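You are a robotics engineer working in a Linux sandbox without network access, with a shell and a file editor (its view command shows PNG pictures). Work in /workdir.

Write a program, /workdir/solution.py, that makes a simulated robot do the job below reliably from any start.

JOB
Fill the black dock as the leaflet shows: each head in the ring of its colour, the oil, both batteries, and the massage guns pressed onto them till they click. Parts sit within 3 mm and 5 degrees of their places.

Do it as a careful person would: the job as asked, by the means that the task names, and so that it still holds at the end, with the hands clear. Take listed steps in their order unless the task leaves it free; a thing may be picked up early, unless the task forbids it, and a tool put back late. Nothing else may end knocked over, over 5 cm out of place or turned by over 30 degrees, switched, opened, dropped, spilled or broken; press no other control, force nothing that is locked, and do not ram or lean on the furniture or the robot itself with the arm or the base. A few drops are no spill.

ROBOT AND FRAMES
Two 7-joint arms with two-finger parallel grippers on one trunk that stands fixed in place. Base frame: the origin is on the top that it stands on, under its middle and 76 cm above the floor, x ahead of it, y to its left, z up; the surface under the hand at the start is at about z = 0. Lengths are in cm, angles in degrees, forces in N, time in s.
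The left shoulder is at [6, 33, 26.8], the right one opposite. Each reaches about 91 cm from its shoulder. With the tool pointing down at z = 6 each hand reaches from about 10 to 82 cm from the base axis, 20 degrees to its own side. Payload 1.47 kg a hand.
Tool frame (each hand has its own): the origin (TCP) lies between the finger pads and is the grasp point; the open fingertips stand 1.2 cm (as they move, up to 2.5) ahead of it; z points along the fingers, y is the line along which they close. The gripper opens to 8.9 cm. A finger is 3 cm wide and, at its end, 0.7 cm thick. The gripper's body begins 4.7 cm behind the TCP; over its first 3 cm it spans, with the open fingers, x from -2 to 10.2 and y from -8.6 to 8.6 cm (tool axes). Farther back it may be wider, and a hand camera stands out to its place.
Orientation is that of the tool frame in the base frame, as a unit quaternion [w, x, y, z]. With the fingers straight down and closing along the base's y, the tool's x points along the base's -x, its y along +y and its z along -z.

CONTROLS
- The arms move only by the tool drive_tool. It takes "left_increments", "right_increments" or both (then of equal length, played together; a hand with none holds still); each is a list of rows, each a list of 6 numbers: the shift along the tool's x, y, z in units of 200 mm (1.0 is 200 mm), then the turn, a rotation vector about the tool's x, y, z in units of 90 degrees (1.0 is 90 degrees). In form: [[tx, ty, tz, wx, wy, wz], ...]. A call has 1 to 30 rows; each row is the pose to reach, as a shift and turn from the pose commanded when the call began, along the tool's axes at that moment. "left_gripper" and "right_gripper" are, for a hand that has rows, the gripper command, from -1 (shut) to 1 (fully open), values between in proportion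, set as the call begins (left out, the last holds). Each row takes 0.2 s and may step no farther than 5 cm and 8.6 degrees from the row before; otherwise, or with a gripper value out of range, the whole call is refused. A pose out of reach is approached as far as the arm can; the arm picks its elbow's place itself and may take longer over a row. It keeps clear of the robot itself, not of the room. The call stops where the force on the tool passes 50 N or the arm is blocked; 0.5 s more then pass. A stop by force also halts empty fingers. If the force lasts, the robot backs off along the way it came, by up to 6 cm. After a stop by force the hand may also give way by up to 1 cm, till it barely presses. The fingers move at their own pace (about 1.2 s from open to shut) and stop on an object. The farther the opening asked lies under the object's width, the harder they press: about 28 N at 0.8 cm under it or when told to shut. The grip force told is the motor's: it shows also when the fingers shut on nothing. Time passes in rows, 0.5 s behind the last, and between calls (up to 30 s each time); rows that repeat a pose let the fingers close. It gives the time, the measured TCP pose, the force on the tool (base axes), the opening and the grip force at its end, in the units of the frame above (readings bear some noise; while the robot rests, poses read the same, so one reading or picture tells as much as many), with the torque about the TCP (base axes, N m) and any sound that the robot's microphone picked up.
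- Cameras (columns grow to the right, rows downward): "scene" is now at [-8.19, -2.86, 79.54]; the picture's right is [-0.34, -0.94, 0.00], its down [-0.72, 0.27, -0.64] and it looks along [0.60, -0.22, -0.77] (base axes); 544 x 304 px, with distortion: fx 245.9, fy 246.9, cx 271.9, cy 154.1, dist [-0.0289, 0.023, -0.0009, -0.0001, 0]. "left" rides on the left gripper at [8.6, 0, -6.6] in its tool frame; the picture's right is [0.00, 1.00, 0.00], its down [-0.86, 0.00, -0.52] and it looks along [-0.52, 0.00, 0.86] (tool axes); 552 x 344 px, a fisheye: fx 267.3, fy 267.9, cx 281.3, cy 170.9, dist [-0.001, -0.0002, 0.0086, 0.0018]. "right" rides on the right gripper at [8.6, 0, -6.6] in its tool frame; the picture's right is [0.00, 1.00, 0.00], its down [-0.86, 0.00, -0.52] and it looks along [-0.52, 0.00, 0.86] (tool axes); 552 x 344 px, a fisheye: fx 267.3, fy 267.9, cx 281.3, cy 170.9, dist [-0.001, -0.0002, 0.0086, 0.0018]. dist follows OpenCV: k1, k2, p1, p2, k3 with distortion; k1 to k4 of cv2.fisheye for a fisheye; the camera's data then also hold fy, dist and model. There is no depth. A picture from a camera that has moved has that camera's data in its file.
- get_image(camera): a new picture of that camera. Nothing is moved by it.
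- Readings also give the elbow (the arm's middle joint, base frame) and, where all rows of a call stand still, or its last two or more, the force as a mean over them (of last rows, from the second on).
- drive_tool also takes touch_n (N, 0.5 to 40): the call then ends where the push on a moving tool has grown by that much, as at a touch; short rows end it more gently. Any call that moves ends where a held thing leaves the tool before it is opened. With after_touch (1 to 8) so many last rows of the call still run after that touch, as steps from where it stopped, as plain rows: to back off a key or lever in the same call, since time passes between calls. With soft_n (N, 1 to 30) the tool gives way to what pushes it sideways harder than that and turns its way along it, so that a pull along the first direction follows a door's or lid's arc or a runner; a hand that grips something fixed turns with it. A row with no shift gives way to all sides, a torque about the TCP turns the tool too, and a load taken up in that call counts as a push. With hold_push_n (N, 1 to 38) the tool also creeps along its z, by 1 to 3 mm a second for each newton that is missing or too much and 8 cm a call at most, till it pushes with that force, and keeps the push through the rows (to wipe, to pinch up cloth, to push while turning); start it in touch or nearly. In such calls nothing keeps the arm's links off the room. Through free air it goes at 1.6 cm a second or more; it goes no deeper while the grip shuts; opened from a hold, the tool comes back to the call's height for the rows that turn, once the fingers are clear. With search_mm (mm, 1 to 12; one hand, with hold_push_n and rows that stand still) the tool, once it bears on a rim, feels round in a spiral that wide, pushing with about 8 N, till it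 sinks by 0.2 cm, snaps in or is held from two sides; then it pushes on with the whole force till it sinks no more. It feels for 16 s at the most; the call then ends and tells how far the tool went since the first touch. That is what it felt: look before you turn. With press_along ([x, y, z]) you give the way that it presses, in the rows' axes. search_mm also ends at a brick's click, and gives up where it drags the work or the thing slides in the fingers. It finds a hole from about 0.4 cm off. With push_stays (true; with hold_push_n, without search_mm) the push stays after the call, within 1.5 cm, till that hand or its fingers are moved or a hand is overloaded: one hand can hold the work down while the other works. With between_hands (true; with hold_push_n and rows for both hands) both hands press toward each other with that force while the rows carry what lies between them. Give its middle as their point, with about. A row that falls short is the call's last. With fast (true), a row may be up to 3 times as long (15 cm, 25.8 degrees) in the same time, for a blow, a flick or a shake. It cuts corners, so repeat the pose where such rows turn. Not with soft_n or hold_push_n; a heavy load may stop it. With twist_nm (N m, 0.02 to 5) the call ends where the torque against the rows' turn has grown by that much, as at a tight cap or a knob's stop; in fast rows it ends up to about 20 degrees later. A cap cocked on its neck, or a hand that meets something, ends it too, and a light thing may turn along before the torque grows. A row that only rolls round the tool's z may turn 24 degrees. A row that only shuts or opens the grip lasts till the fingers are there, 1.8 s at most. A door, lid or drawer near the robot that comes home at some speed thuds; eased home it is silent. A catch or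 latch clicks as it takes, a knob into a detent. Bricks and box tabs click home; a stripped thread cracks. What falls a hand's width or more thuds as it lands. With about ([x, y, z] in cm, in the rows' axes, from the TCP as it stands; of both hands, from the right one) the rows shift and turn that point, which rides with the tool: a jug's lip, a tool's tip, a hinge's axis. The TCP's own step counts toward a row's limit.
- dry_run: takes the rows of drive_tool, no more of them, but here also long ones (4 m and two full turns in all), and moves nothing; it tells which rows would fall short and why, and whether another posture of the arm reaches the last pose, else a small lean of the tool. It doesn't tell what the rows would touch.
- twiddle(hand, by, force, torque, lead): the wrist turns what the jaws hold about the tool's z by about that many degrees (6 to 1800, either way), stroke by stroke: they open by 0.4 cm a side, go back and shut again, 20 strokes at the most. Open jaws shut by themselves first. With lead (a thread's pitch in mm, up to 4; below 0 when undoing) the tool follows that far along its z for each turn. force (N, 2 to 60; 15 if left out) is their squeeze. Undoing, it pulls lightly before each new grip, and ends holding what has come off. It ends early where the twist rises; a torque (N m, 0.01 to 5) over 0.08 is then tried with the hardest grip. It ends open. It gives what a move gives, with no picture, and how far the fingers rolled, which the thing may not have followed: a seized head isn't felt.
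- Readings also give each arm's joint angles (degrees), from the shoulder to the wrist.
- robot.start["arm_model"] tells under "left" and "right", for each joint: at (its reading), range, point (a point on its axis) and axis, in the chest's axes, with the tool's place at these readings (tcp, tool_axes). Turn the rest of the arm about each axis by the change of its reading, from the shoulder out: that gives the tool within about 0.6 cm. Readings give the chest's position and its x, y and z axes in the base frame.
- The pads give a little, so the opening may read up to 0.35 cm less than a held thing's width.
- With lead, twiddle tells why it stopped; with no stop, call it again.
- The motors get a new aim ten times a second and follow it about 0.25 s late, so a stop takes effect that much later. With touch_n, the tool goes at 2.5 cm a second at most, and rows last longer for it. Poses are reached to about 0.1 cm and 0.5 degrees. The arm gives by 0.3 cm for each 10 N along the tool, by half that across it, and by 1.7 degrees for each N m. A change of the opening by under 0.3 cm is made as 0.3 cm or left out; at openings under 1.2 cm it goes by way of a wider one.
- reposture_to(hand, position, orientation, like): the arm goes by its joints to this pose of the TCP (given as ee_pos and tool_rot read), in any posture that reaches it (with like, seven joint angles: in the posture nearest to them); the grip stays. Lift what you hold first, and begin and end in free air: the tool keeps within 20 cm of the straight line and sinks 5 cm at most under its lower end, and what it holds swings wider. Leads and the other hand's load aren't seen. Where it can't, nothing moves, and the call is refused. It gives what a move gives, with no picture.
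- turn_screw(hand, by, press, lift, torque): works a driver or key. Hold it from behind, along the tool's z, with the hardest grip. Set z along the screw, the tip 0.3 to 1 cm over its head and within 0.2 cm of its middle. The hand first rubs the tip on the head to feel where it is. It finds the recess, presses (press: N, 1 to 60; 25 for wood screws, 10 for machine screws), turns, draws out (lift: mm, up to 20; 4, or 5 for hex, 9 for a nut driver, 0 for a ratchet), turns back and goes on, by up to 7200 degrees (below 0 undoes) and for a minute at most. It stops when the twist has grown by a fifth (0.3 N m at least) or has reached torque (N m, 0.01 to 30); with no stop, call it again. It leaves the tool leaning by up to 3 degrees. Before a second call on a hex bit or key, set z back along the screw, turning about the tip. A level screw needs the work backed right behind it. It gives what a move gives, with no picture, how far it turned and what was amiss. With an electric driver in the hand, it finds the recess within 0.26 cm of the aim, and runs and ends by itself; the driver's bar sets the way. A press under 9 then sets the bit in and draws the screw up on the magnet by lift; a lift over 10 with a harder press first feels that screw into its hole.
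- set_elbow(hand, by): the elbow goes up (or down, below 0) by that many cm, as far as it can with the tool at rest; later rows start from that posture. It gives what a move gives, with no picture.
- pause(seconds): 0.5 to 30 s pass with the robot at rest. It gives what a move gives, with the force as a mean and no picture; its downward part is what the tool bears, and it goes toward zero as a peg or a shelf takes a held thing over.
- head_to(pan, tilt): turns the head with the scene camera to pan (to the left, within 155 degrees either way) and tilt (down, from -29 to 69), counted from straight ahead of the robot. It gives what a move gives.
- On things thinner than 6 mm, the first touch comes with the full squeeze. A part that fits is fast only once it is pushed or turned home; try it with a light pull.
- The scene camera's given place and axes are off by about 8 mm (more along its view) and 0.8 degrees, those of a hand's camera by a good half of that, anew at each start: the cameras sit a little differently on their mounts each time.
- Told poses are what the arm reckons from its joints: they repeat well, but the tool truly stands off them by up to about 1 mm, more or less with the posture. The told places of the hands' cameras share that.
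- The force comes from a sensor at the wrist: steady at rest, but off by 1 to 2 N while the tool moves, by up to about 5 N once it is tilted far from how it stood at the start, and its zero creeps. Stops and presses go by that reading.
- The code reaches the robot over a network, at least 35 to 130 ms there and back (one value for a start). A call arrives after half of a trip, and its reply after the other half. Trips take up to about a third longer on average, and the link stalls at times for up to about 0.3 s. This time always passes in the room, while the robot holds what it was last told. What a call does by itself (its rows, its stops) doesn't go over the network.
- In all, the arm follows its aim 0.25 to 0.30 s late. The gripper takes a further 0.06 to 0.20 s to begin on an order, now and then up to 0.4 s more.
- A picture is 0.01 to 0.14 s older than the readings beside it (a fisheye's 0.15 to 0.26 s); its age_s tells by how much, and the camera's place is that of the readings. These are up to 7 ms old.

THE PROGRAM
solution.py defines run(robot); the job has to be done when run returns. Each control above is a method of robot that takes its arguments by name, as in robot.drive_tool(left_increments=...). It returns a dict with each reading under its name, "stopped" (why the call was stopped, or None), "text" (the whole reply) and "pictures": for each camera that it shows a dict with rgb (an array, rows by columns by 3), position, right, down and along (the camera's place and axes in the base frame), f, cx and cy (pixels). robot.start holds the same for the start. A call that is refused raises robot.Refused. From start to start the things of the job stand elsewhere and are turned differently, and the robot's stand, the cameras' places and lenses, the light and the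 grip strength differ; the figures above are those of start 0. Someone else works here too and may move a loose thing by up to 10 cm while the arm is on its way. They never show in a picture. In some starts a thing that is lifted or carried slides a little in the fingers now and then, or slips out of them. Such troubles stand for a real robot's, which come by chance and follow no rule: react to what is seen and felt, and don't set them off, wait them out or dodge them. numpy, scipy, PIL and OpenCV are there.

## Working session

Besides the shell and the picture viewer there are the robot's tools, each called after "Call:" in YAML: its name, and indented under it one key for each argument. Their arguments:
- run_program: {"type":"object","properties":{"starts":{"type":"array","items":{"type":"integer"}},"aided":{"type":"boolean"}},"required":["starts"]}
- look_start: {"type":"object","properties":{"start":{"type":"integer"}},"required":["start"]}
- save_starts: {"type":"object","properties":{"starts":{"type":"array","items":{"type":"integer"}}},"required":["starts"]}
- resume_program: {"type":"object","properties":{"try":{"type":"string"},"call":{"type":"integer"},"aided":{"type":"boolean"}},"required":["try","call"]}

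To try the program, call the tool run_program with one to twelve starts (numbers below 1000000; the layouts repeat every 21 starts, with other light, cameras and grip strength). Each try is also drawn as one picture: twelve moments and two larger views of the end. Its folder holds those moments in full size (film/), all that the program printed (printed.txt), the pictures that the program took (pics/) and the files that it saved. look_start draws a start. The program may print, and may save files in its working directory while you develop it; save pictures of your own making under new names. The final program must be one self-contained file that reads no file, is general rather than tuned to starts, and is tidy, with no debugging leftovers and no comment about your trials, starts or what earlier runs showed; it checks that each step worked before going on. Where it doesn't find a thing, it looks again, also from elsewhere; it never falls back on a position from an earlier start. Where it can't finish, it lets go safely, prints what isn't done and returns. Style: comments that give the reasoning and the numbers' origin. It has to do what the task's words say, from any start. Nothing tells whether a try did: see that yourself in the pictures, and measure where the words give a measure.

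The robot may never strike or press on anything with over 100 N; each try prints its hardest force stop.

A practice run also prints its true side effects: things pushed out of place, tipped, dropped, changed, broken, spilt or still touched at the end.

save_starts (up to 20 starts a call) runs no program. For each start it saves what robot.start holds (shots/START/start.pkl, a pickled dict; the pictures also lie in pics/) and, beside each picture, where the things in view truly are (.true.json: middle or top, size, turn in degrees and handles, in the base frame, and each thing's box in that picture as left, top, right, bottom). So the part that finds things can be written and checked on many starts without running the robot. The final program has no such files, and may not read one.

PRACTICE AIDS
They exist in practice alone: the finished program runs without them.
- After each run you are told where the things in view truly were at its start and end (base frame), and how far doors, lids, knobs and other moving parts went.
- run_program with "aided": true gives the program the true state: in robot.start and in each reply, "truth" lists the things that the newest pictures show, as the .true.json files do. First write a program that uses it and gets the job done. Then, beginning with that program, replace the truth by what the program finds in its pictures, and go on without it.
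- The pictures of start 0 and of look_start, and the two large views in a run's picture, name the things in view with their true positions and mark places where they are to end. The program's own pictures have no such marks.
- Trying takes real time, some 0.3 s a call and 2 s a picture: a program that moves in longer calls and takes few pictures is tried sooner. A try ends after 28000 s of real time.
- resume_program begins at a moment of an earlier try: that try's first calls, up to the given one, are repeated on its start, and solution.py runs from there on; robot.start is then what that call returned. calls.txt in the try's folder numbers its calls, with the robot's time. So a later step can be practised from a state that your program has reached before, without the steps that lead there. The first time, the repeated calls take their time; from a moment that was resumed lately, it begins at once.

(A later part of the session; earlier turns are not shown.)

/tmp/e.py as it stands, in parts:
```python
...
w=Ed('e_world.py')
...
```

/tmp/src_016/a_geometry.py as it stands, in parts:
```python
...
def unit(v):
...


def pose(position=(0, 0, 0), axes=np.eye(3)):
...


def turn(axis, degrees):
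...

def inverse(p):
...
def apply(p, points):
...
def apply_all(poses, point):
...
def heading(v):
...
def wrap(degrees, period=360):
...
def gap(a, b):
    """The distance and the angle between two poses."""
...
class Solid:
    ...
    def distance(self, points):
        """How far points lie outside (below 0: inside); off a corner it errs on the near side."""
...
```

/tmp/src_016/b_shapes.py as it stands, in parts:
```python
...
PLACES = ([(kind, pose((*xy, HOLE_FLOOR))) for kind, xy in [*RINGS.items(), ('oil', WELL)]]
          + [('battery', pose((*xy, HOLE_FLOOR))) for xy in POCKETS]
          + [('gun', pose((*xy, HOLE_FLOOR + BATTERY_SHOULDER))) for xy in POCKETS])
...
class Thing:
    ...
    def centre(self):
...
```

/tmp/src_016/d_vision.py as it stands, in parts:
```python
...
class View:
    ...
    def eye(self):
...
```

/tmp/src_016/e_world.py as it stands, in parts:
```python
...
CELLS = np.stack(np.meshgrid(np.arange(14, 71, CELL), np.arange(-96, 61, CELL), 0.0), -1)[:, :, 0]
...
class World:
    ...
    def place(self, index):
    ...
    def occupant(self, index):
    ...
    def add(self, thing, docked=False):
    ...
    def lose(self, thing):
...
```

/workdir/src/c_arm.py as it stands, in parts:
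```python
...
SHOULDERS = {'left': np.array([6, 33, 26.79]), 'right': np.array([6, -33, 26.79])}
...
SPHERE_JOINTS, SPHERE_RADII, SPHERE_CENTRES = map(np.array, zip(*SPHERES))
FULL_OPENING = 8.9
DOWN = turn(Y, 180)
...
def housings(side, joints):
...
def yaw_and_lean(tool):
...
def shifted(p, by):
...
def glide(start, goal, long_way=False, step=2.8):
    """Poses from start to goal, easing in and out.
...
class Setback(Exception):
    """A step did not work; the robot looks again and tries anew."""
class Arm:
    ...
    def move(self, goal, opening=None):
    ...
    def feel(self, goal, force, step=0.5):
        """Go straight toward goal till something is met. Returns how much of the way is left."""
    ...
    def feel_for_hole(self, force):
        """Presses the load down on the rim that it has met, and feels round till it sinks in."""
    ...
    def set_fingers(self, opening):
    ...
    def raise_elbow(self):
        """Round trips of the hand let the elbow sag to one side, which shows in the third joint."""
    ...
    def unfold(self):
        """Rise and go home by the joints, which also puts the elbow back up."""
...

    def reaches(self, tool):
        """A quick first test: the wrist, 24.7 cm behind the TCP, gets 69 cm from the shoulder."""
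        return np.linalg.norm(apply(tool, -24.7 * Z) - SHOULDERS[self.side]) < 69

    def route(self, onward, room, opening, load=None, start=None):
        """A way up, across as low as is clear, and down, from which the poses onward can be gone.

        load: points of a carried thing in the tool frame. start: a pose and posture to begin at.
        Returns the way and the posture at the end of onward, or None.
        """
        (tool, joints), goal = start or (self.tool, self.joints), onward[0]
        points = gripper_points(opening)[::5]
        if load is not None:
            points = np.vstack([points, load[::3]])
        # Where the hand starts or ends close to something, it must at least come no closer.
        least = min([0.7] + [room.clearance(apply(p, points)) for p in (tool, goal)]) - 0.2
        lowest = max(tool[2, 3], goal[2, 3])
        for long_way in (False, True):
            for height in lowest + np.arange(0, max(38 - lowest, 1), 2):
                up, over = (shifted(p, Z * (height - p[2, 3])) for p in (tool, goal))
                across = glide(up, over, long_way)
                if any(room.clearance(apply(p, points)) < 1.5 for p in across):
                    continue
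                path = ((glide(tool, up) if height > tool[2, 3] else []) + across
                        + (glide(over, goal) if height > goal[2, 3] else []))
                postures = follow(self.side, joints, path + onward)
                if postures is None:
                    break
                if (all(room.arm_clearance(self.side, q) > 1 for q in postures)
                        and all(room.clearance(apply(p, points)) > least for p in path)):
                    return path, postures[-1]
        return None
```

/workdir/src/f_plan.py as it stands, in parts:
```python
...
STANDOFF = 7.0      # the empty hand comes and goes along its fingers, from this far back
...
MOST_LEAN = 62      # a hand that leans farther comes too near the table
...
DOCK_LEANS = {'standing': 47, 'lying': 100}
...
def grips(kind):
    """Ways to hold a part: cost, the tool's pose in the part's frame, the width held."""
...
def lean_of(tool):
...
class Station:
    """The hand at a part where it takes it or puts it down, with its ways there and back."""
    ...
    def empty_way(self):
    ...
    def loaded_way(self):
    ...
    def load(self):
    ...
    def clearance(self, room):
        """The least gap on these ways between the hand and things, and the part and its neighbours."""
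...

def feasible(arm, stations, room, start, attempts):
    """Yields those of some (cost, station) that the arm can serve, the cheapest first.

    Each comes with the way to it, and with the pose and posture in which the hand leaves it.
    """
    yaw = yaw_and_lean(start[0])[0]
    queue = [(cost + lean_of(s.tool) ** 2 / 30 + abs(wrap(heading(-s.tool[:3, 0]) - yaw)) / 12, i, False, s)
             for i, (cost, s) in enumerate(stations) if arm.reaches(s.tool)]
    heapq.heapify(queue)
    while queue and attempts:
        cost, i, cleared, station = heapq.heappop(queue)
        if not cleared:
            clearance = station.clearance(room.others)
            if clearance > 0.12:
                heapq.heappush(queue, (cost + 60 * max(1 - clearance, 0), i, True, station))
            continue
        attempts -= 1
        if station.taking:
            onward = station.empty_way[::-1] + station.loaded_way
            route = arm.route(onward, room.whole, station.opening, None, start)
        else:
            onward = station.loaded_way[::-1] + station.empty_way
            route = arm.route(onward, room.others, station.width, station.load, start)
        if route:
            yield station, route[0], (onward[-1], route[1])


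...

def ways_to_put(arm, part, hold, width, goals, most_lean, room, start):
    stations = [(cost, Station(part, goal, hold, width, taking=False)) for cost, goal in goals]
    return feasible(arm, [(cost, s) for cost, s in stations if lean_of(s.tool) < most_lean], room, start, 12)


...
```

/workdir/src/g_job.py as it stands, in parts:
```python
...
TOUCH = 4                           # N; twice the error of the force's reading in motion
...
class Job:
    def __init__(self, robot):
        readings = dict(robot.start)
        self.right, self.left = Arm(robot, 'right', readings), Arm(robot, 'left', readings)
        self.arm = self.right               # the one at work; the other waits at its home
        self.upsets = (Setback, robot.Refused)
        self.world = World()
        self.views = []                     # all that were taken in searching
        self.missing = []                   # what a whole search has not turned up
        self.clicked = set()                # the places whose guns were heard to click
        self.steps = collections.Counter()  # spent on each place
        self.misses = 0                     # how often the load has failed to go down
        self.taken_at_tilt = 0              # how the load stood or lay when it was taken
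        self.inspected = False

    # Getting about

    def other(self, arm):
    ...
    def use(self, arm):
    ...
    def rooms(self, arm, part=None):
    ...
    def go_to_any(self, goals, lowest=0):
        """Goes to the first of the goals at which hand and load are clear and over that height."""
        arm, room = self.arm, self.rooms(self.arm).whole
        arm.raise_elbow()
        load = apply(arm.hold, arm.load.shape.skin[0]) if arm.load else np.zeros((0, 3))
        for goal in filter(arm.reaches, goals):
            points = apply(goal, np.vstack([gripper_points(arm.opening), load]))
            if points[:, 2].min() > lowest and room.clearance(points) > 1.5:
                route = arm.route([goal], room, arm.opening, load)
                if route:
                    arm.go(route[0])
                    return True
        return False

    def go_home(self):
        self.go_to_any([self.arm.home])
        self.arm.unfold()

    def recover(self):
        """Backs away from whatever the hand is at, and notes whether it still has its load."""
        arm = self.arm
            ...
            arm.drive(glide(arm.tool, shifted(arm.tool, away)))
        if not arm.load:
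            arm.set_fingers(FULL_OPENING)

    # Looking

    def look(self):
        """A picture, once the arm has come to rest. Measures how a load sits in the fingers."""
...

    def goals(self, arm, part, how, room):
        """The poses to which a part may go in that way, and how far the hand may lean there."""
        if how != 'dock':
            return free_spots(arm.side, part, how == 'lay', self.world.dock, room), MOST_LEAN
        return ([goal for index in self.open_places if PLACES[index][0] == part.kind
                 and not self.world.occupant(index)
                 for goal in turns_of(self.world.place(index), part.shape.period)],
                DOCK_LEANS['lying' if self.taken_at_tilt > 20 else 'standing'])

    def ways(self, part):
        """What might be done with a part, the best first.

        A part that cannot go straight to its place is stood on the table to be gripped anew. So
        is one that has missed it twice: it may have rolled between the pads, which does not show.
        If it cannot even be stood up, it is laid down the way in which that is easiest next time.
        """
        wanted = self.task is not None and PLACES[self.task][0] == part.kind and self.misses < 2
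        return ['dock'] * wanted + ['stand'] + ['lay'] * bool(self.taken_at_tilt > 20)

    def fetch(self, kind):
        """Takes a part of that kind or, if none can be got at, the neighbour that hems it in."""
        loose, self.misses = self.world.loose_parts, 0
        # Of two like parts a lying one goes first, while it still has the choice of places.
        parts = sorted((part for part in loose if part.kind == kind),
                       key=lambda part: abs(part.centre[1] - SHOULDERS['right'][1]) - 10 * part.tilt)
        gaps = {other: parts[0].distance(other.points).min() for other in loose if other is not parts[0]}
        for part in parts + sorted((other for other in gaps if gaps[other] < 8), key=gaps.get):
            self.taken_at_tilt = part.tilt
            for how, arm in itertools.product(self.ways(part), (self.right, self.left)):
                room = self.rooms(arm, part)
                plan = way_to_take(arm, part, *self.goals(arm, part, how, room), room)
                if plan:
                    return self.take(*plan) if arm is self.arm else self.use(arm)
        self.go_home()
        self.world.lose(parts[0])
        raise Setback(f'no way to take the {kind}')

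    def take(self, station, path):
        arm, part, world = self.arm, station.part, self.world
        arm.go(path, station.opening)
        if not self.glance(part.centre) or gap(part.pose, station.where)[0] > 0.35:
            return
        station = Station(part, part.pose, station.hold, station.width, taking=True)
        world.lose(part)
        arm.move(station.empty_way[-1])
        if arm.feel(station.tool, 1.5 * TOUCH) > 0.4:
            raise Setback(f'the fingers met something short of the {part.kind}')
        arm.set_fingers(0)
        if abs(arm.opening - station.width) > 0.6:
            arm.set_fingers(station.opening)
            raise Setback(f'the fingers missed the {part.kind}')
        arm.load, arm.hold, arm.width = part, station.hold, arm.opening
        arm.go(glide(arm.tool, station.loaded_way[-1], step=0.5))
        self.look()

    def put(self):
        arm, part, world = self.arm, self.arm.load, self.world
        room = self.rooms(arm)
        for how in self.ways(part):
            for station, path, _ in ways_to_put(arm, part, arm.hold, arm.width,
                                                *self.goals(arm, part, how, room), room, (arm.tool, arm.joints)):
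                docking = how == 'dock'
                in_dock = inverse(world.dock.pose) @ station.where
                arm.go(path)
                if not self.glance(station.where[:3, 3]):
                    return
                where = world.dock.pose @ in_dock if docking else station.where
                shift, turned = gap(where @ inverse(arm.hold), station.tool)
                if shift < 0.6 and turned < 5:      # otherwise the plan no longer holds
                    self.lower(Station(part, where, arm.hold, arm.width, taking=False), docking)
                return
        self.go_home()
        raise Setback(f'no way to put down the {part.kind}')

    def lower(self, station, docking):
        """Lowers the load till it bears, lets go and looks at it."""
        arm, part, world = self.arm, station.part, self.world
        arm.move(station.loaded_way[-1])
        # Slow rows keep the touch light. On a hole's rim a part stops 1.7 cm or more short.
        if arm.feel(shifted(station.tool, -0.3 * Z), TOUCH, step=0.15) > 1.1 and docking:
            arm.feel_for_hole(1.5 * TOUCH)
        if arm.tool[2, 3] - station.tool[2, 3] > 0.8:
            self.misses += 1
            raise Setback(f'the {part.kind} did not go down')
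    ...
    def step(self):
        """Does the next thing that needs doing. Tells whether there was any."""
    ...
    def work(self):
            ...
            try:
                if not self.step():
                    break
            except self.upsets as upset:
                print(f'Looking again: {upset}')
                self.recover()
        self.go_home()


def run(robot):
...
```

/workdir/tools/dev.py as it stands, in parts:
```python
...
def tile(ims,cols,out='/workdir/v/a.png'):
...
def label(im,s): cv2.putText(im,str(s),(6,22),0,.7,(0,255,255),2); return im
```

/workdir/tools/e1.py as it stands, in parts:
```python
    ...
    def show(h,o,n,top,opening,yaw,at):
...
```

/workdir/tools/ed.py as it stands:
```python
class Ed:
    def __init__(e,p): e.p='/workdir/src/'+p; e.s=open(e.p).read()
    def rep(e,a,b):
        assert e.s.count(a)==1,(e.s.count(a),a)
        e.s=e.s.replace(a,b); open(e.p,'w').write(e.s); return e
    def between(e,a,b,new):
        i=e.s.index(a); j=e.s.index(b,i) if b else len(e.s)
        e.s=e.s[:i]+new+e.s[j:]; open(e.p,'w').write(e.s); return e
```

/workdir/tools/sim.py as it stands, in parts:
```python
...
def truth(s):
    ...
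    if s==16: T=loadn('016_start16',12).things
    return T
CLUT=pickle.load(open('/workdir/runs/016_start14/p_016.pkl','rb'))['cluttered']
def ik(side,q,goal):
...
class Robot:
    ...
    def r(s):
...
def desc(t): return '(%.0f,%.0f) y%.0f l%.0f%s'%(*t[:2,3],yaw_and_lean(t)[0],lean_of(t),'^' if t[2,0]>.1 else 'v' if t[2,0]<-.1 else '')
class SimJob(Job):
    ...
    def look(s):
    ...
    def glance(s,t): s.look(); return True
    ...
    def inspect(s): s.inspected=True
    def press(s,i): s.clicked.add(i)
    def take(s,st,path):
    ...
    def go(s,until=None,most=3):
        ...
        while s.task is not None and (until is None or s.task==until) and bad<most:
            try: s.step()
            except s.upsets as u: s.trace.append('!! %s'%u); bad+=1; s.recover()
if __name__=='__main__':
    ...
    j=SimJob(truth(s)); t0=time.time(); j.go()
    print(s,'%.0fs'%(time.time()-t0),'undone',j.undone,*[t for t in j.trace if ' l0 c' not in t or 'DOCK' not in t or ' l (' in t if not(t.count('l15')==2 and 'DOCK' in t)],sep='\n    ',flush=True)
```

```bash
cd /workdir; python - <<'E'
exec(open('/workdir/tools/ed.py').read())
e=Ed('c_arm.py')
e.between("    def reaches(self, tool):","    def route(",'''    def strain(self, tools):
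        """A cost for leaning and for twisting the wrist, for many tool poses at once.

        It is endless out of reach: the wrist, 24.7 cm behind the TCP, gets 69 cm from the shoulder.
        """
        tools = np.reshape(tools, (-1, 4, 4))
        wrists = apply_all(tools, -24.7 * Z) - SHOULDERS[self.side]
        leans = np.degrees(np.arccos(np.clip(-tools[:, 2, 2], -1, 1)))
        twists = wrap(heading([tools[:, 0, 0] - tools[:, 1, 1], tools[:, 1, 0] + tools[:, 0, 1]])
                      - heading(wrists.T))
        return np.where(np.linalg.norm(wrists, axis=1) < 69, leans ** 2 / 30 + twists ** 2 / 400, np.inf)

''')
e=Ed('f_plan.py')
e.between("def feasible(","        cost, i, cleared",'''def feasible(arm, stations, room, start, attempts):
    """Yields those of some (cost, station) that the arm can serve, the cheapest first.

    Each comes with the way to it, and with the pose and posture in which the hand leaves it.
    """
    costs = [cost for cost, _ in stations] + arm.strain([station.tool for _, station in stations])
    queue = [(costs[i], i, False, stations[i][1]) for i in np.flatnonzero(np.isfinite(costs))]
    heapq.heapify(queue)
    while queue and attempts:
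''')
e.between("def ways_to_put(",None,'''# Poses for a part, each with a cost, and how far the hand may lean there.
Goals = collections.namedtuple('Goals', 'poses costs most_lean')


def ways_to_put(arm, part, hold, width, goals, room, start):
    stations = [(cost, Station(part, goal, hold, width, taking=False))
                for goal, cost in zip(goals.poses, goals.costs)]
    return feasible(arm, [(cost, station) for cost, station in stations
                          if lean_of(station.tool) < goals.most_lean], room, start, 12)


def way_to_take(arm, part, goals, room, failed):
    """The station at which to take a part so that it can be put at one of the goals, and the way.

    failed: tool poses at which taking has gone wrong.
    """
    poses, stations = np.reshape(goals.poses, (-1, 4, 4)), []
    for cost, grip, width in grips(part.kind):
        tool = part.pose @ grip
        if (lean_of(tool) < MOST_LEAN and abs(tool[2, 1]) < 0.45
                and not any(np.less(gap(tool, bad), (0.5, 10)).all() for bad in failed)):
            after = poses @ grip
            upright = -after[:, 2, 2] > np.cos(np.radians(goals.most_lean))
            cost += (goals.costs + arm.strain(after)).min(initial=np.inf, where=upright)
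            stations.append((cost, Station(part, part.pose, inverse(grip), width, taking=True)))
    for station, path, start in feasible(arm, stations, room, (arm.tool, arm.joints), 60):
        if any(ways_to_put(arm, part, station.hold, station.width, goals, room, start)):
            return station, path
    return None


def turns_of(where, period):
    """A pose, and its turns about the upright by which the part is as well placed."""
    return [pose(where[:3, 3]) @ turn(Z, yaw) @ pose(axes=where[:3, :3])
            for yaw in range(0, 360, period or 15)]


def free_spots(side, part, rests, dock, room):
    """Goals on the bare table within an arm's easy reach, with room round them and the dock near."""
    shape, shoulder = part.shape, SHOULDERS[side]
    cells = CELLS[::2, ::2].reshape(-1, 3)
    reach = np.linalg.norm((cells - shoulder)[:, :2], axis=1)
    cells = cells[(reach > 38) & (reach < 62) & (abs(cells[:, 1] - shoulder[1]) < 45) & (cells[:, 0] < 64)]
    space = np.min([room.others.tree.query(cells + Z * height)[0] for height in (1, 8, 15)], axis=0)
    cost = (np.linalg.norm(cells - part.centre, axis=1) + np.linalg.norm(cells - dock.centre, axis=1)
            - 12 * np.minimum(space, 11)) / 2
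    poses, costs = [], []
    for rest, i in itertools.product(rests, [i for i in np.argsort(cost) if space[i] > 4][:8]):
        foot = apply(rest, shape.centre) * (1, 1, 0) + Z * apply(rest, shape.corners)[:, 2].min()
        for spot in turns_of(pose(cells[i]), 30):
            goal = spot @ pose(-foot) @ rest
            # A part that lies is stood up most easily if it lies across the arm's direction.
            if abs(goal[:2, 2] @ unit((cells[i] - shoulder)[:2])) < 0.5:
                poses.append(goal)
                costs.append(cost[i])
    return Goals(poses, costs, MOST_LEAN)
''')
e=Ed('g_job.py')
e.between("    def goals(self","    def take(self",'''    def goals(self, arm, part, how, room):
        if how == 'dock':
            poses = [goal for index in self.open_places
                     if PLACES[index][0] == part.kind and not self.world.occupant(index)
                     for goal in turns_of(self.world.place(index), part.shape.period)]
            return Goals(poses, [0] * len(poses), DOCK_LEANS['lying' if self.was_lying else 'standing'])
        if how == 'stand':
            rests = [np.eye(4)]
        elif how == 'lay':
            rests = [rest @ turn(Z, roll) for rest in part.shape.rests if abs(rest[2, 2]) < 0.5
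                     for roll in range(0, 360, part.shape.period or 45)]
        else:
            rests = [pose(axes=(DOWN @ arm.hold)[:3, :3])]
        return free_spots(arm.side, part, rests, self.world.dock, room)

    def ways(self, part):
        """What might be done with a part, the best first.

        A part that cannot go straight to its place is stood on the table to be gripped anew. So
        is one that has missed it twice: it may have rolled between the pads, which does not show.
        If it cannot even be stood up, it is laid down the way in which that is easiest next time.
        """
        wanted = self.task is not None and PLACES[self.task][0] == part.kind and self.misses < 2
        return ['dock'] * wanted + ['stand'] + ['lay'] * self.was_lying

    def fetch(self, kind):
        """Takes a part of that kind or, if none can be got at, the neighbour that hems it in."""
        loose, self.misses = self.world.loose_parts, 0
        # Of two like parts a lying one goes first, while it still has the choice of places.
        parts = sorted((part for part in loose if part.kind == kind),
                       key=lambda part: abs(part.centre[1] - SHOULDERS['right'][1]) - 10 * part.tilt)
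        gaps = {other: parts[0].distance(other.points).min() for other in loose if other is not parts[0]}
        for part in parts + sorted((other for other in gaps if gaps[other] < 8), key=gaps.get):
            self.was_lying = bool(part.tilt > 20)
            for how, arm in itertools.product(self.ways(part), (self.right, self.left)):
                room = self.rooms(arm, part)
                plan = way_to_take(arm, part, self.goals(arm, part, how, room), room, self.failed)
                if plan:
                    return self.take(*plan) if arm is self.arm else self.use(arm)
        self.failed = []
        self.world.lose(parts[0])
        raise Setback(f'no way to take the {kind}')

''')
e.between("        world.lose(part)\n        arm.move(station.empty_way[-1])","    def press(",'''        world.lose(part)
        self.failed.append(station.tool)
        arm.move(station.empty_way[-1])
        if arm.feel(station.tool, 1.5 * TOUCH) > 0.4:
            raise Setback(f'the fingers met something short of the {part.kind}')
        arm.set_fingers(0)
        if abs(arm.opening - station.width) > 0.6:
            arm.set_fingers(station.opening)
            raise Setback(f'the fingers missed the {part.kind}')
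        self.failed.pop()
        arm.load, arm.hold, arm.width = part, station.hold, arm.opening
        arm.go(glide(arm.tool, station.loaded_way[-1], step=0.5))
        self.look()

    def put(self):
        """Takes the load to the best goal that it can get to; at worst it is left as it hangs."""
        arm, part, world = self.arm, self.arm.load, self.world
        room = self.rooms(arm)
        for how in self.ways(part) + ['leave']:
            for station, path, _ in ways_to_put(arm, part, arm.hold, arm.width,
                                                self.goals(arm, part, how, room), room,
                                                (arm.tool, arm.joints)):
                in_dock = inverse(world.dock.pose) @ station.where
                arm.go(path)
                if not self.glance(station.where[:3, 3]):
                    return
                where = world.dock.pose @ in_dock if how == 'dock' else station.where
                shift, turned = gap(where @ inverse(arm.hold), station.tool)
                if shift < 0.6 and turned < 5:      # otherwise the plan no longer holds
                    self.lower(Station(part, where, arm.hold, arm.width, taking=False), how == 'dock')
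                return
        raise Setback(f'no way to put down the {part.kind}')

    def lower(self, station, docking):
        """Lowers the load till it bears, lets go and looks at it."""
        arm, part, world = self.arm, station.part, self.world
        arm.move(station.loaded_way[-1])
        # Slow rows keep the touch light. On a hole's rim a part stops 1.7 cm or more short.
        arm.feel(shifted(station.tool, -0.3 * Z), TOUCH, step=0.15)
        if docking and arm.tool[2, 3] - station.tool[2, 3] > 0.8:
            arm.feel_for_hole(1.5 * TOUCH)
            if arm.tool[2, 3] - station.tool[2, 3] > 0.8:
                self.misses += 1
                raise Setback(f'the {part.kind} did not go down')
        arm.set_fingers(station.opening)
        arm.load, part.pose = None, station.where
        world.add(part, docking)
        self.inspected = False
        arm.move(arm.tool @ pose(-Z * STANDOFF))
        self.glance(part.centre)

''')
e.rep("        self.taken_at_tilt = 0              # how the load stood or lay when it was taken\n","        self.was_lying = False              # whether the load lay when it was taken\n        self.failed = []                    # tool poses at which taking has gone wrong\n")
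e.rep("for goal in filter(arm.reaches, goals):","for goal in itertools.compress(goals, np.isfinite(arm.strain(goals))):")
e.rep('''        if not arm.load:
            arm.set_fingers(FULL_OPENING)

    # Looking''','''        if not arm.load:
            arm.set_fingers(FULL_OPENING)
        if self.upset_before:               # the arm may have got into a bad posture
            self.go_home()

    # Looking''')
e.rep('''                if not self.step():
                    break
            except self.upsets as upset:
                print(f'Looking again: {upset}')
                self.recover()
''','''                if not self.step():
                    break
                self.upset_before = False
            except self.upsets as upset:
                print(f'Looking again: {upset}')
                self.recover()
                self.upset_before = True
''')
e.rep("        self.inspected = False\n\n    # Getting","        self.upset_before = False\n        self.inspected = False\n\n    # Getting")
e.rep('''        self.go_to_any([self.arm.home])
        self.arm.unfold()''','''        with contextlib.suppress(*self.upsets):
            self.go_to_any([self.arm.home])
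        self.arm.unfold()''')
s=open('tools/sim.py').read()
s=s.replace("try: s.step()","try: s.step(); s.upset_before=False").replace("s.trace.append('!! %s'%u); bad+=1; s.recover()","s.trace.append('!! %s'%u); bad+=1; s.recover(); s.upset_before=True")
s=s.replace("if ' l0 c' not in t or 'DOCK' not in t or ' l (' in t if not(t.count('l15')==2 and 'DOCK' in t)","if t[0]=='!' or 'DOCK' not in t or ' l (' in t or 'c0.' in t[:t.index('->')][-6:-2]+'' and float(t[:t.index('->')].split('c')[-1])<.6 or any(' l%d'%k in t for k in range(20,100))")
open('tools/sim.py','w').write(s)
E
export OMP_NUM_THREADS=1; (timeout 570 python tools/sim.py 0 1 2 3 4 5 6 7 8 9 10 > /tmp/o1 2>&1 &) ; timeout 570 python tools/sim.py 11 12 13 14 15 16 17 18 19 20 > /tmp/o2 2>&1; sleep 15; cat /tmp/o1 /tmp/o2 | python -c "
import sys,re; print(re.sub(r'\n +(\d+s|undone|\[.*\])(?=\n)',r' \1',sys.stdin.read()))"
```

```text
0 17s undone []
    gun r (53,3) y-86 l0 c1.6 -> stand(42,-8) y-150 l0 c2.9 q[18. -1. 47.]
1 16s undone []
    cushion r (66,-53) y152 l15^ c0.2 -> DOCK(56,-14) y-159 l15^ c0.9 q[20. -9. 26.]
    flat r (63,18) y-145 l30^ c1.2 -> DOCK(60,-22) y156 l30^ c0.6 q[-15. -47.  19.]
2 21s undone []
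    gun r (55,2) y-175 l2 c0.6 -> lay(45,-42) y-120 l0 c1.8 q[-13.   1.  36.]
    gun r (46,-42) y60 l45^ c1.4 -> DOCK(54,-11) y-94 l45v c0.6 q[ 15. -39.  98.]
3 17s undone [2]
    gun r (57,7) y-88 l0 c2.0 -> stand(46,-12) y-150 l0 c2.9 q[-0.  0. 48.]
    fork l (64,5) y118 l15^ c2.6 -> stand(62,32) y180 l15^ c2.9 q[-4.  2. 26.]
    fork l (62,32) y180 l0 c3.0 -> stand(62,32) y180 l0 c2.9 q[-4.  2. 51.]
    fork l (62,32) y180 l0 c3.0 -> stand(62,32) y180 l0 c2.9 q[-4.  2. 51.]
    fork l (62,32) y180 l0 c3.0 -> stand(62,32) y180 l0 c2.9 q[-4.  2. 51.]
    fork l (62,32) y180 l0 c3.0 -> stand(62,32) y180 l0 c2.9 q[-4.  2. 51.]
    fork l (62,32) y180 l0 c3.0 -> stand(62,32) y180 l0 c2.9 q[-4.  2. 51.]
    fork l (62,32) y180 l0 c3.0 -> stand(62,32) y180 l0 c2.9 q[-4.  2. 51.]
    fork l (62,32) y180 l0 c3.0 -> stand(62,32) y180 l0 c2.9 q[-4.  2. 51.]
    fork l (62,32) y180 l0 c3.0 -> stand(62,32) y180 l0 c2.9 q[-4.  2. 51.]
    fork l (62,32) y180 l0 c3.0 -> stand(62,32) y180 l0 c2.9 q[-4.  2. 51.]
    fork l (62,32) y180 l0 c3.0 -> stand(62,32) y180 l0 c2.9 q[-4.  2. 51.]
    fork l (62,32) y180 l0 c3.0 -> stand(62,32) y180 l0 c2.9 q[-4.  2. 51.]
    fork l (62,32) y180 l0 c3.0 -> stand(62,32) y180 l0 c2.9 q[-4.  2. 51.]
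    fork l (62,32) y180 l0 c3.0 -> stand(62,32) y180 l0 c2.9 q[-4.  2. 51.]
4 12s undone []
    fork r (64,10) y-158 l15^ c0.2 -> DOCK(48,-19) y-91 l15^ c0.9 q[21. 21. 41.]
    flat r (67,16) y180 l30^ c0.3 -> DOCK(55,-25) y149 l30^ c0.9 q[-19. -52.  23.]
5 10s undone []
    fork r (66,2) y170 l15^ c0.3 -> DOCK(60,-34) y175 l15^ c0.9 q[-0. -2. 27.]
6 14s undone []
    flat r (63,17) y-142 l30^ c1.2 -> DOCK(63,-20) y150 l30^ c0.6 q[-20. -38.  24.]
    gun r (54,5) y-30 l32^ c0.1 -> DOCK(50,-11) y-90 l60v c0.6 q[-27. -25.  96.]
Traceback (most recent call last):
  File "/workdir/tools/sim.py", line 83, in <module>
    j=SimJob(truth(s)); t0=time.time(); j.go()
  File "/workdir/tools/sim.py", line 64, in __init__
    w.dock=[t for t in T if t.kind=='dock'][0]; w.leaflet=[t for t in T if t.kind=='leaflet'][0]; s.right.calibrated=s.left.calibrated=True
                                                          ~~~~~~~~~~~~~~~~~~~~~~~~~~~~~~~~~~~^^^
IndexError: list index out of range
11 76s undone []
    bullet r (67,-44) y103 l15^ c1.0 -> stand(46,-40) y-165 l15^ c2.1 q[ 3. 20. 20.]
    gun r (58,-52) y-92 l0 c3.0 -> stand(46,-48) y150 l0 c1.8 q[-11.  -0.  47.]
12 10s undone []
13 213s undone [7, 9, 10]
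    gun r (53,-57) y91 l0 c3.0 -> stand(42,-20) y-150 l0 c2.3 q[18.  4. 46.]
    battery r (52,-67) y-179 l15^ c2.2 -> stand(49,-75) y120 l15^ c1.2 q[-36.  24.  32.]
    wedge r (62,-65) y1 l0 c3.0
    !! no way to put down the wedge
    !! no way to put down the wedge -> DOCK(58,-26) y176 l0 c0.9 q[14. -6. 49.]
    battery r (50,-76) y120 l15^ c1.4
    !! no way to put down the battery
14 13s undone []
    gun r (59,4) y-119 l12^ c0.1 -> lay(40,6) y-60 l15^ c1.9 q[21. 12. 38.]
    gun r (41,5) y-60 l30^ c1.1 -> DOCK(52,-12) y-94 l60v c0.7 q[ -2. -37. 106.]
Traceback (most recent call last):
  File "/workdir/tools/sim.py", line 83, in <module>
    j=SimJob(truth(s)); t0=time.time(); j.go()
  File "/workdir/tools/sim.py", line 64, in __init__
    w.dock=[t for t in T if t.kind=='dock'][0]; w.leaflet=[t for t in T if t.kind=='leaflet'][0]; s.right.calibrated=s.left.calibrated=True
                                                          ~~~~~~~~~~~~~~~~~~~~~~~~~~~~~~~~~~~^^^
IndexError: list index out of range
```

```bash
cd /workdir; python - <<'E'
exec(open('/workdir/tools/ed.py').read())
s=open('tools/sim.py').read()
s=s.replace("    return T\nCLUT","    if not any(t.kind=='leaflet' for t in T): T.append(Thing('leaflet',pose((26,-10,0))@turn(Z,90)))\n    return T\nCLUT")
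open('tools/sim.py','w').write(s)
e=Ed('f_plan.py')
e.between("def free_spots(","    space = ",'''def free_spots(part, rests, dock, room):
    """Goals on the bare table, with room round them and the dock near.

    They lie within easy reach of the right arm, as only that one gets to all of the dock.
    """
    shape, shoulder = part.shape, SHOULDERS['right']
    cells = CELLS[::2, ::2].reshape(-1, 3)
    reach = np.linalg.norm((cells - shoulder)[:, :2], axis=1)
    cells = cells[(reach > 38) & (reach < 60) & (cells[:, 1] < 12)]
''')
Ed('g_job.py').rep("free_spots(arm.side, part, rests,","free_spots(part, rests,")
E
cat > /tmp/a.py <<'E'
exec(open('/workdir/tools/sim.py').read().split("if __name__")[0])
for s,kind in ((13,'wedge'),(11,'bullet')):
    j=SimJob(truth(s)); w=j.world
    while PLACES[j.task][0]!=kind: j.step()
    g=[t for t in w.things if t.kind==kind][0]; arm=j.right; arm.raise_elbow(); room=j.rooms(arm,g); print(s,arm.joints,desc(arm.tool),g.centre,w.dock.centre,heading(w.dock.pose[:3,0]))
    for cost,grip,width in grips(kind):
        tool=g.pose@grip
        if cost or lean_of(tool)>20 or (kind=='bullet' and round(yaw_and_lean(tool)[0]/15)%4): continue
        st=Station(g,g.pose,inverse(grip),width,True); r=arm.route(st.empty_way[::-1]+st.loaded_way,room.whole,st.opening)
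        q=ik('right',arm.joints,glide(arm.tool,st.empty_way[-1])+st.empty_way[::-1])
        print(desc(tool),'c%.2f'%st.clearance(room.others),arm.strain([tool]),r and r[1].round(),q and q[-1].round(), r and [desc(x[0].tool) for x in ways_to_put(arm,g,st.hold,width,j.goals(arm,g,'dock',room),room,(st.loaded_way[-1],r[1]))][:3])
E
OMP_NUM_THREADS=1 python /tmp/a.py
```

```text
13 [ -4.14  20.35  21.57 108.    -9.17  53.34  10.7 ] (58,-19) y-169 l0 [ 61.7  -64.7    3.58] [ 56.3  -26.     1.42] 86.0
(62,-65) y-179 l15v c3.00 [inf] None None None
(62,-65) y-179 l0 c3.00 [2.35] None [-34.  43.   7.  81.  -5.  56. -28.] None
(61,-65) y-179 l15^ c2.53 [10.39] None [-39.  35.   9.  99.   6.  34. -38.] None
(61,-65) y1 l15v c0.79 [60.79] None [ -59.   39.   31.   99.  -18.   35. -203.] None
(62,-65) y1 l0 c2.47 [55.77] None [ -52.   47.   32.   80.  -27.   60. -196.] None
(62,-65) y1 l15^ c3.00 [inf] None None None
11 [ -5.94  27.67  15.25  97.09   9.63  53.98 -86.05] (64,-21) y-92 l15^ [ 46.   -40.     3.41] [ 56.8  -20.     1.42] 178.0
(46,-40) y180 l15v c0.00 [7.68] [ -4.  11.  -5. 126.  -2.  58.  -8.] [ -4.  16.  -5. 127.  -1.  52.  -8.] ['(50,-12) y-152 l15v', '(50,-12) y-167 l15v', '(50,-12) y-137 l15v']
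(46,-40) y180 l0 c0.00 [0.25] [ -9.   1.  -1. 141.   0.  38. -10.] [ -8.   7.  -2. 142.   0.  31. -10.] ['(50,-13) y-137 l0', '(50,-13) y-122 l0', '(50,-13) y-107 l0']
(46,-40) y180 l15^ c0.00 [7.85] None [-12.   2.   3. 155.  15.   8. -23.] None
(46,-40) y-120 l15v c2.35 [16.97] [ -6.   5.   2. 135. -18.  48. -50.] [ -5.  11.   1. 136. -20.  42. -48.] ['(50,-12) y-152 l15v', '(50,-12) y-167 l15v', '(50,-12) y-137 l15v']
(46,-40) y-120 l0 c2.15 [12.22] [-14.   1.   4. 141.  -0.  38. -70.] [-14.   7.   4. 142.  -1.  31. -69.] ['(50,-13) y-137 l0', '(50,-13) y-122 l0', '(50,-13) y-107 l0']
(46,-40) y-120 l15^ c0.14 [23.22] [-21.  -1.   6. 144.  26.  35. -96.] [ -21.    6.    7.  145.   30.   29. -100.] ['(49,-13) y-137 l15^', '(49,-13) y178 l15^', '(49,-13) y-122 l15^']
(46,-40) y-60 l15v c0.37 [44.61] [ -17.   -3.   11.  148.  -25.   28. -105.] [-16.   4.   8. 149. -35.  22. -96.] ['(50,-12) y-152 l15v', '(50,-12) y-167 l15v', '(50,-12) y-137 l15v']
(46,-40) y-60 l0 c0.00 [42.2] [ -20.    1.   10.  141.   -0.   38. -130.] [ -20.    7.   10.  142.   -2.   31. -128.] ['(50,-13) y-137 l0', '(50,-13) y-122 l0', '(50,-13) y-107 l0']
(46,-40) y-60 l15^ c0.00 [54.06] [ -26.    8.   11.  131.   11.   53. -143.] [ -27.   13.   12.  132.   11.   46. -143.] ['(49,-13) y-137 l15^', '(49,-13) y178 l15^', '(49,-13) y-122 l15^']
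(46,-40) y-0 l15v c0.00 [78.16] None [ -20.    3.   11.  155.   13.    8. -202.] None
(46,-40) y-0 l0 c0.00 [72.31] None [ -26.    7.   16.  142.   -4.   31. -187.] None
(46,-40) y-0 l15^ c0.00 [81.01] None [ -27.   17.   18.  127.   -9.   53. -182.] None
(46,-40) y60 l15v c0.02 [32.85] [-11.  -0.  -5. 144.  26.  35.  84.] [ -37.    6.   22.  145.   27.   28. -278.] ['(50,-12) y-152 l15v', '(50,-12) y-167 l15v', '(50,-12) y-137 l15v']
(46,-40) y60 l0 c0.57 [30.29] [  0.   1. -10. 141.   0.  38. 110.] [ -32.    7.   22.  142.   -5.   31. -246.] ['(50,-13) y-137 l0', '(50,-13) y-122 l0', '(50,-13) y-107 l0']
(46,-40) y60 l15^ c2.38 [42.58] [ 12.   6. -16. 135. -16.  48. 128.] [ -26.   12.   22.  135.  -26.   44. -224.] ['(49,-13) y-137 l15^', '(49,-13) y178 l15^', '(49,-13) y-122 l15^']
(46,-40) y120 l15v c0.00 [12.24] [ -7.   8.  -8. 130.  15.  53.  35.] [ -6.  13.  -9. 131.  17.  47.  32.] ['(50,-12) y-152 l15v', '(50,-12) y-167 l15v', '(50,-12) y-137 l15v']
(46,-40) y120 l0 c0.00 [6.27] [ -4.   1.  -6. 141.   0.  38.  50.] [ -3.   7.  -7. 142.   2.  31.  49.] ['(50,-13) y-137 l0', '(50,-13) y-122 l0', '(50,-13) y-107 l0']
(46,-40) y120 l15^ c0.37 [15.96] [ -6.  -3.  -0. 148. -26.  28.  76.] [ -4.   4.  -4. 149. -33.  21.  83.] ['(49,-13) y-137 l15^', '(49,-13) y178 l15^', '(49,-13) y-122 l15^']
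```

```bash
cd /workdir; cat > /tmp/a.py <<'E'
exec(open('/workdir/tools/sim.py').read().split("if __name__")[0])
for s,kind in ((13,'wedge'),(11,'cushion'),(11,'wedge')):
    j=SimJob(truth(s)); w=j.world
    for i,(k,_) in enumerate(PLACES):
        if k==kind: break
        p=[t for t in w.loose_parts if t.kind==k][0]; p.pose=w.place(i); w.dock.riders.append(p)
    g=[t for t in w.things if t.kind==kind][0]; arm=j.right; arm.raise_elbow(); room=j.rooms(arm,g); print(s,arm.joints,desc(arm.tool),g.centre,w.dock.centre,heading(w.dock.pose[:3,0]),w.leaflet.centre,heading(w.leaflet.pose[:3,0]))
    for cost,grip,width in grips(kind):
        tool=g.pose@grip
        if cost or lean_of(tool)>20 or (kind=='cushion' and (round(yaw_and_lean(tool)[0]/15)%2 or lean_of(tool)>5)): continue
        st=Station(g,g.pose,inverse(grip),width,True); r=arm.route(st.empty_way[::-1]+st.loaded_way,room.whole,st.opening)
        q=ik('right',arm.joints,glide(arm.tool,st.empty_way[-1])+st.empty_way[::-1])
        x=''
        if q:
            c=housings('right',q[-1]); d,i=room.whole.tree.query(c); k=np.argmin(d-SPHERE_RADII); x='armc %.1f j%d %s'%((d-SPHERE_RADII)[k],SPHERE_JOINTS[k],room.whole.tree.data[i[k]])
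        print(desc(tool),'c%.2f'%st.clearance(room.others),arm.strain([tool]),r and r[1].round(),q and q[-1].round(),x, r and [desc(x[0].tool) for x in ways_to_put(arm,g,st.hold,width,j.goals(arm,g,'dock',room),room,(st.loaded_way[-1],r[1]))][:3])
E
OMP_NUM_THREADS=1 python /tmp/a.py
```

```text
13 [-19.85  -6.05   0.18 101.92   0.02  84.13 -19.67] (48,-48) y180 l0 [ 61.7  -64.7    3.58] [ 56.3  -26.     1.42] 86.0 [ 25.2 -16.3  13.3] 83.0
(62,-65) y-179 l15v c3.00 [inf] None None  None
(62,-65) y-179 l0 c3.00 [2.35] None [-27.  43.  -3.  81.   3.  56. -32.] armc -0.2 j1 [ 15.63 -27.19  26.18] None
(61,-65) y-179 l15^ c2.53 [10.39] None [-30.  35.  -2.  99.  16.  35. -45.] armc 0.1 j1 [ 15.63 -27.19  26.18] None
(61,-65) y1 l15v c0.79 [60.79] None [-23.  35.  -9.  99.  23.  36. 131.] armc 0.6 j1 [ 15.78 -25.95  26.18] None
(62,-65) y1 l0 c2.47 [55.77] None [-19.  44. -15.  81.  13.  57. 142.] armc 0.6 j1 [ 15.78 -25.95  26.18] None
(62,-65) y1 l15^ c3.00 [inf] None None  None
11 [-19.85  -6.05   0.18 101.92   0.02  84.13 -19.67] (48,-48) y180 l0 [ 66.2  -49.3    3.45] [ 56.8  -20.     1.42] 178.0 [ 23.3 -13.8  13.3] 88.0
(66,-49) y28 l0 c0.48 [46.82] None [ -9.  40.  -8.  87.   6.  53. 133.] armc 1.0 j1 [ 14.76 -24.24  26.18] None
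(66,-49) y58 l0 c0.84 [28.54] None [-11.  40.  -6.  87.   5.  53. 104.] armc 0.9 j1 [ 14.76 -24.24  26.18] None
(66,-49) y88 l0 c0.00 [14.76] None [-12.  40.  -4.  87.   3.  53.  75.] armc 0.7 j1 [ 14.71 -25.48  26.18] None
(66,-49) y118 l0 c0.00 [5.49] None [-14.  40.  -2.  87.   1.  52.  46.] armc 0.5 j1 [ 14.71 -25.48  26.18] None
(66,-49) y148 l0 c0.08 [0.71] None [-15.  40.   0.  87.  -0.  52.  17.] armc 0.4 j1 [ 14.71 -25.48  26.18] None
(66,-49) y178 l0 c0.36 [0.43] None [-16.  40.   2.  87.  -1.  52. -12.] armc 0.2 j1 [ 14.71 -25.48  26.18] None
(66,-49) y-152 l0 c0.50 [4.65] None [-18.  40.   3.  87.  -3.  53. -42.] armc 0.1 j1 [ 14.71 -25.48  26.18] None
(66,-49) y-122 l0 c0.82 [13.38] None [-19.  40.   5.  87.  -4.  53. -71.] armc -0.0 j1 [ 14.71 -25.48  26.18] None
(66,-49) y-92 l0 c0.00 [26.6] None [ -21.   40.    7.   87.   -6.   53. -100.] armc -0.2 j1 [ 14.71 -25.48  26.18] None
(66,-49) y-62 l0 c0.00 [44.32] None [ -22.   40.    9.   87.   -7.   53. -129.] armc -0.3 j1 [ 14.71 -25.48  26.18] None
(66,-49) y-32 l0 c0.13 [66.55] None [ -24.   41.   11.   87.   -9.   53. -158.] armc -0.4 j1 [ 14.71 -25.48  26.18] None
(66,-49) y-2 l0 c0.36 [69.6] None [ -25.   41.   13.   87.  -11.   53. -187.] armc -0.6 j1 [ 14.69 -26.31  26.18] None
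11 [-19.85  -6.05   0.18 101.92   0.02  84.13 -19.67] (48,-48) y180 l0 [ 66.4  -60.1    3.58] [ 56.8  -20.     1.42] 178.0 [ 23.3 -13.8  13.3] 88.0
(67,-60) y178 l15v c3.00 [inf] None None  None
(66,-60) y178 l0 c3.00 [1.23] None [-23.  47.  -2.  73.   1.  60. -23.] armc -0.9 j1 [ 14.69 -26.31  26.18] None
(66,-60) y178 l15^ c2.55 [9.01] None [-25.  38.  -0.  94.  11.  35. -32.] armc -0.4 j1 [ 14.69 -26.31  26.18] None
(66,-60) y-2 l15v c0.84 [67.89] None [ -33.   38.    9.   95.    2.   34. -206.] armc -0.9 j1 [ 14.66 -27.15  26.18] None
(66,-60) y-2 l0 c2.50 [62.28] None [ -32.   48.   12.   73.  -10.   60. -197.] armc -1.4 j1 [ 14.66 -27.15  26.18] None
(67,-60) y-2 l15^ c3.00 [inf] None None  None
```

```bash
cd /workdir; grep -h "found leaflet" runs/01[56]*/log.txt | cut -c1-120; cat > /tmp/a.py <<'E'
exec(open('/workdir/tools/sim.py').read().split("if __name__")[0])
ims=[]
for s in (11,13,0,5):
    st=pickle.load(open(f'/workdir/shots/{s}/start.pkl','rb')); p=st['pictures']['scene']; S=6
    R=np.array([p[k] for k in('right','down','along')]); K=np.array([[p['f'],0,p['cx']],[0,p['fy'],p['cy']],[0,0,1]])
    pr=lambda P:(cv2.projectPoints((np.reshape(P,(-1,3))-p['position'])@R.T,np.zeros(3),np.zeros(3),K,np.array(p['dist'],float))[0][:,0]+.5)*S
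    im=cv2.resize(p['rgb'][:,:,::-1],None,fx=S,fy=S,interpolation=cv2.INTER_CUBIC); q=np.array(st['right_joint angles']); print(q)
    for c,r,jn in zip(housings('right',q),SPHERE_RADII,SPHERE_JOINTS):
        if jn<=1: cv2.circle(im,tuple(pr(c)[0].astype(int)),int(r/np.linalg.norm(c-p['position'])*p['f']*S),(0,0,255),1)
    L=[t for t in truth(s) if t.kind=='leaflet'][0]
    for sol in L.shape.solids[:2]:
        for u in pr(apply(L.pose,sol.corners)): cv2.circle(im,tuple(u.astype(int)),4,(255,0,0),-1)
    c=pr([16,-20,22])[0].astype(int); ims.append(label(im[max(c[1]-380,0):c[1]+260,c[0]-480:c[0]+340].copy(),s))
tile(ims,2)
E
OMP_NUM_THREADS=1 python /tmp/a.py
```

```text
      found leaflet 0.86 [ 24.96 -12.38  13.25] yaw 96 tilt 0 err[ 0.96 -0.58 -0.05] y0 t0/0 
      found leaflet 0.85 [24.74 -8.92 13.25] yaw 96 tilt 0 err[ 1.74 -0.42 -0.05] y-0 t0/0 
      found leaflet 0.89 [27.61 -8.06 13.25] yaw 89 tilt 0 err[ 1.51 -0.76 -0.05] y1 t0/0 
      found leaflet 0.92 [ 27.12 -14.36  13.25] yaw 87 tilt 0 err[ 1.92  0.14 -0.05] y-1 t0/0 
      found leaflet 0.86 [ 33.65 -15.88  13.25] yaw 77 tilt 0 err[ 2.35 -0.58 -0.05] y0 t0/0 
      found leaflet 0.92 [29.91 -8.98 13.25] yaw 81 tilt 0 err[ 1.61  0.02 -0.05] y0 t0/0 
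[-42.3 -10.6  22.  121.3   4.2  68.6 157.8]
[-43.  -20.6  12.3 127.5   4.5  72.8 147.3]
[-53.  -31.   23.1 122.   11.8  87.1 146.5]
[-62.4 -27.2  41.7 126.5  18.3  75.2 151.2]
```

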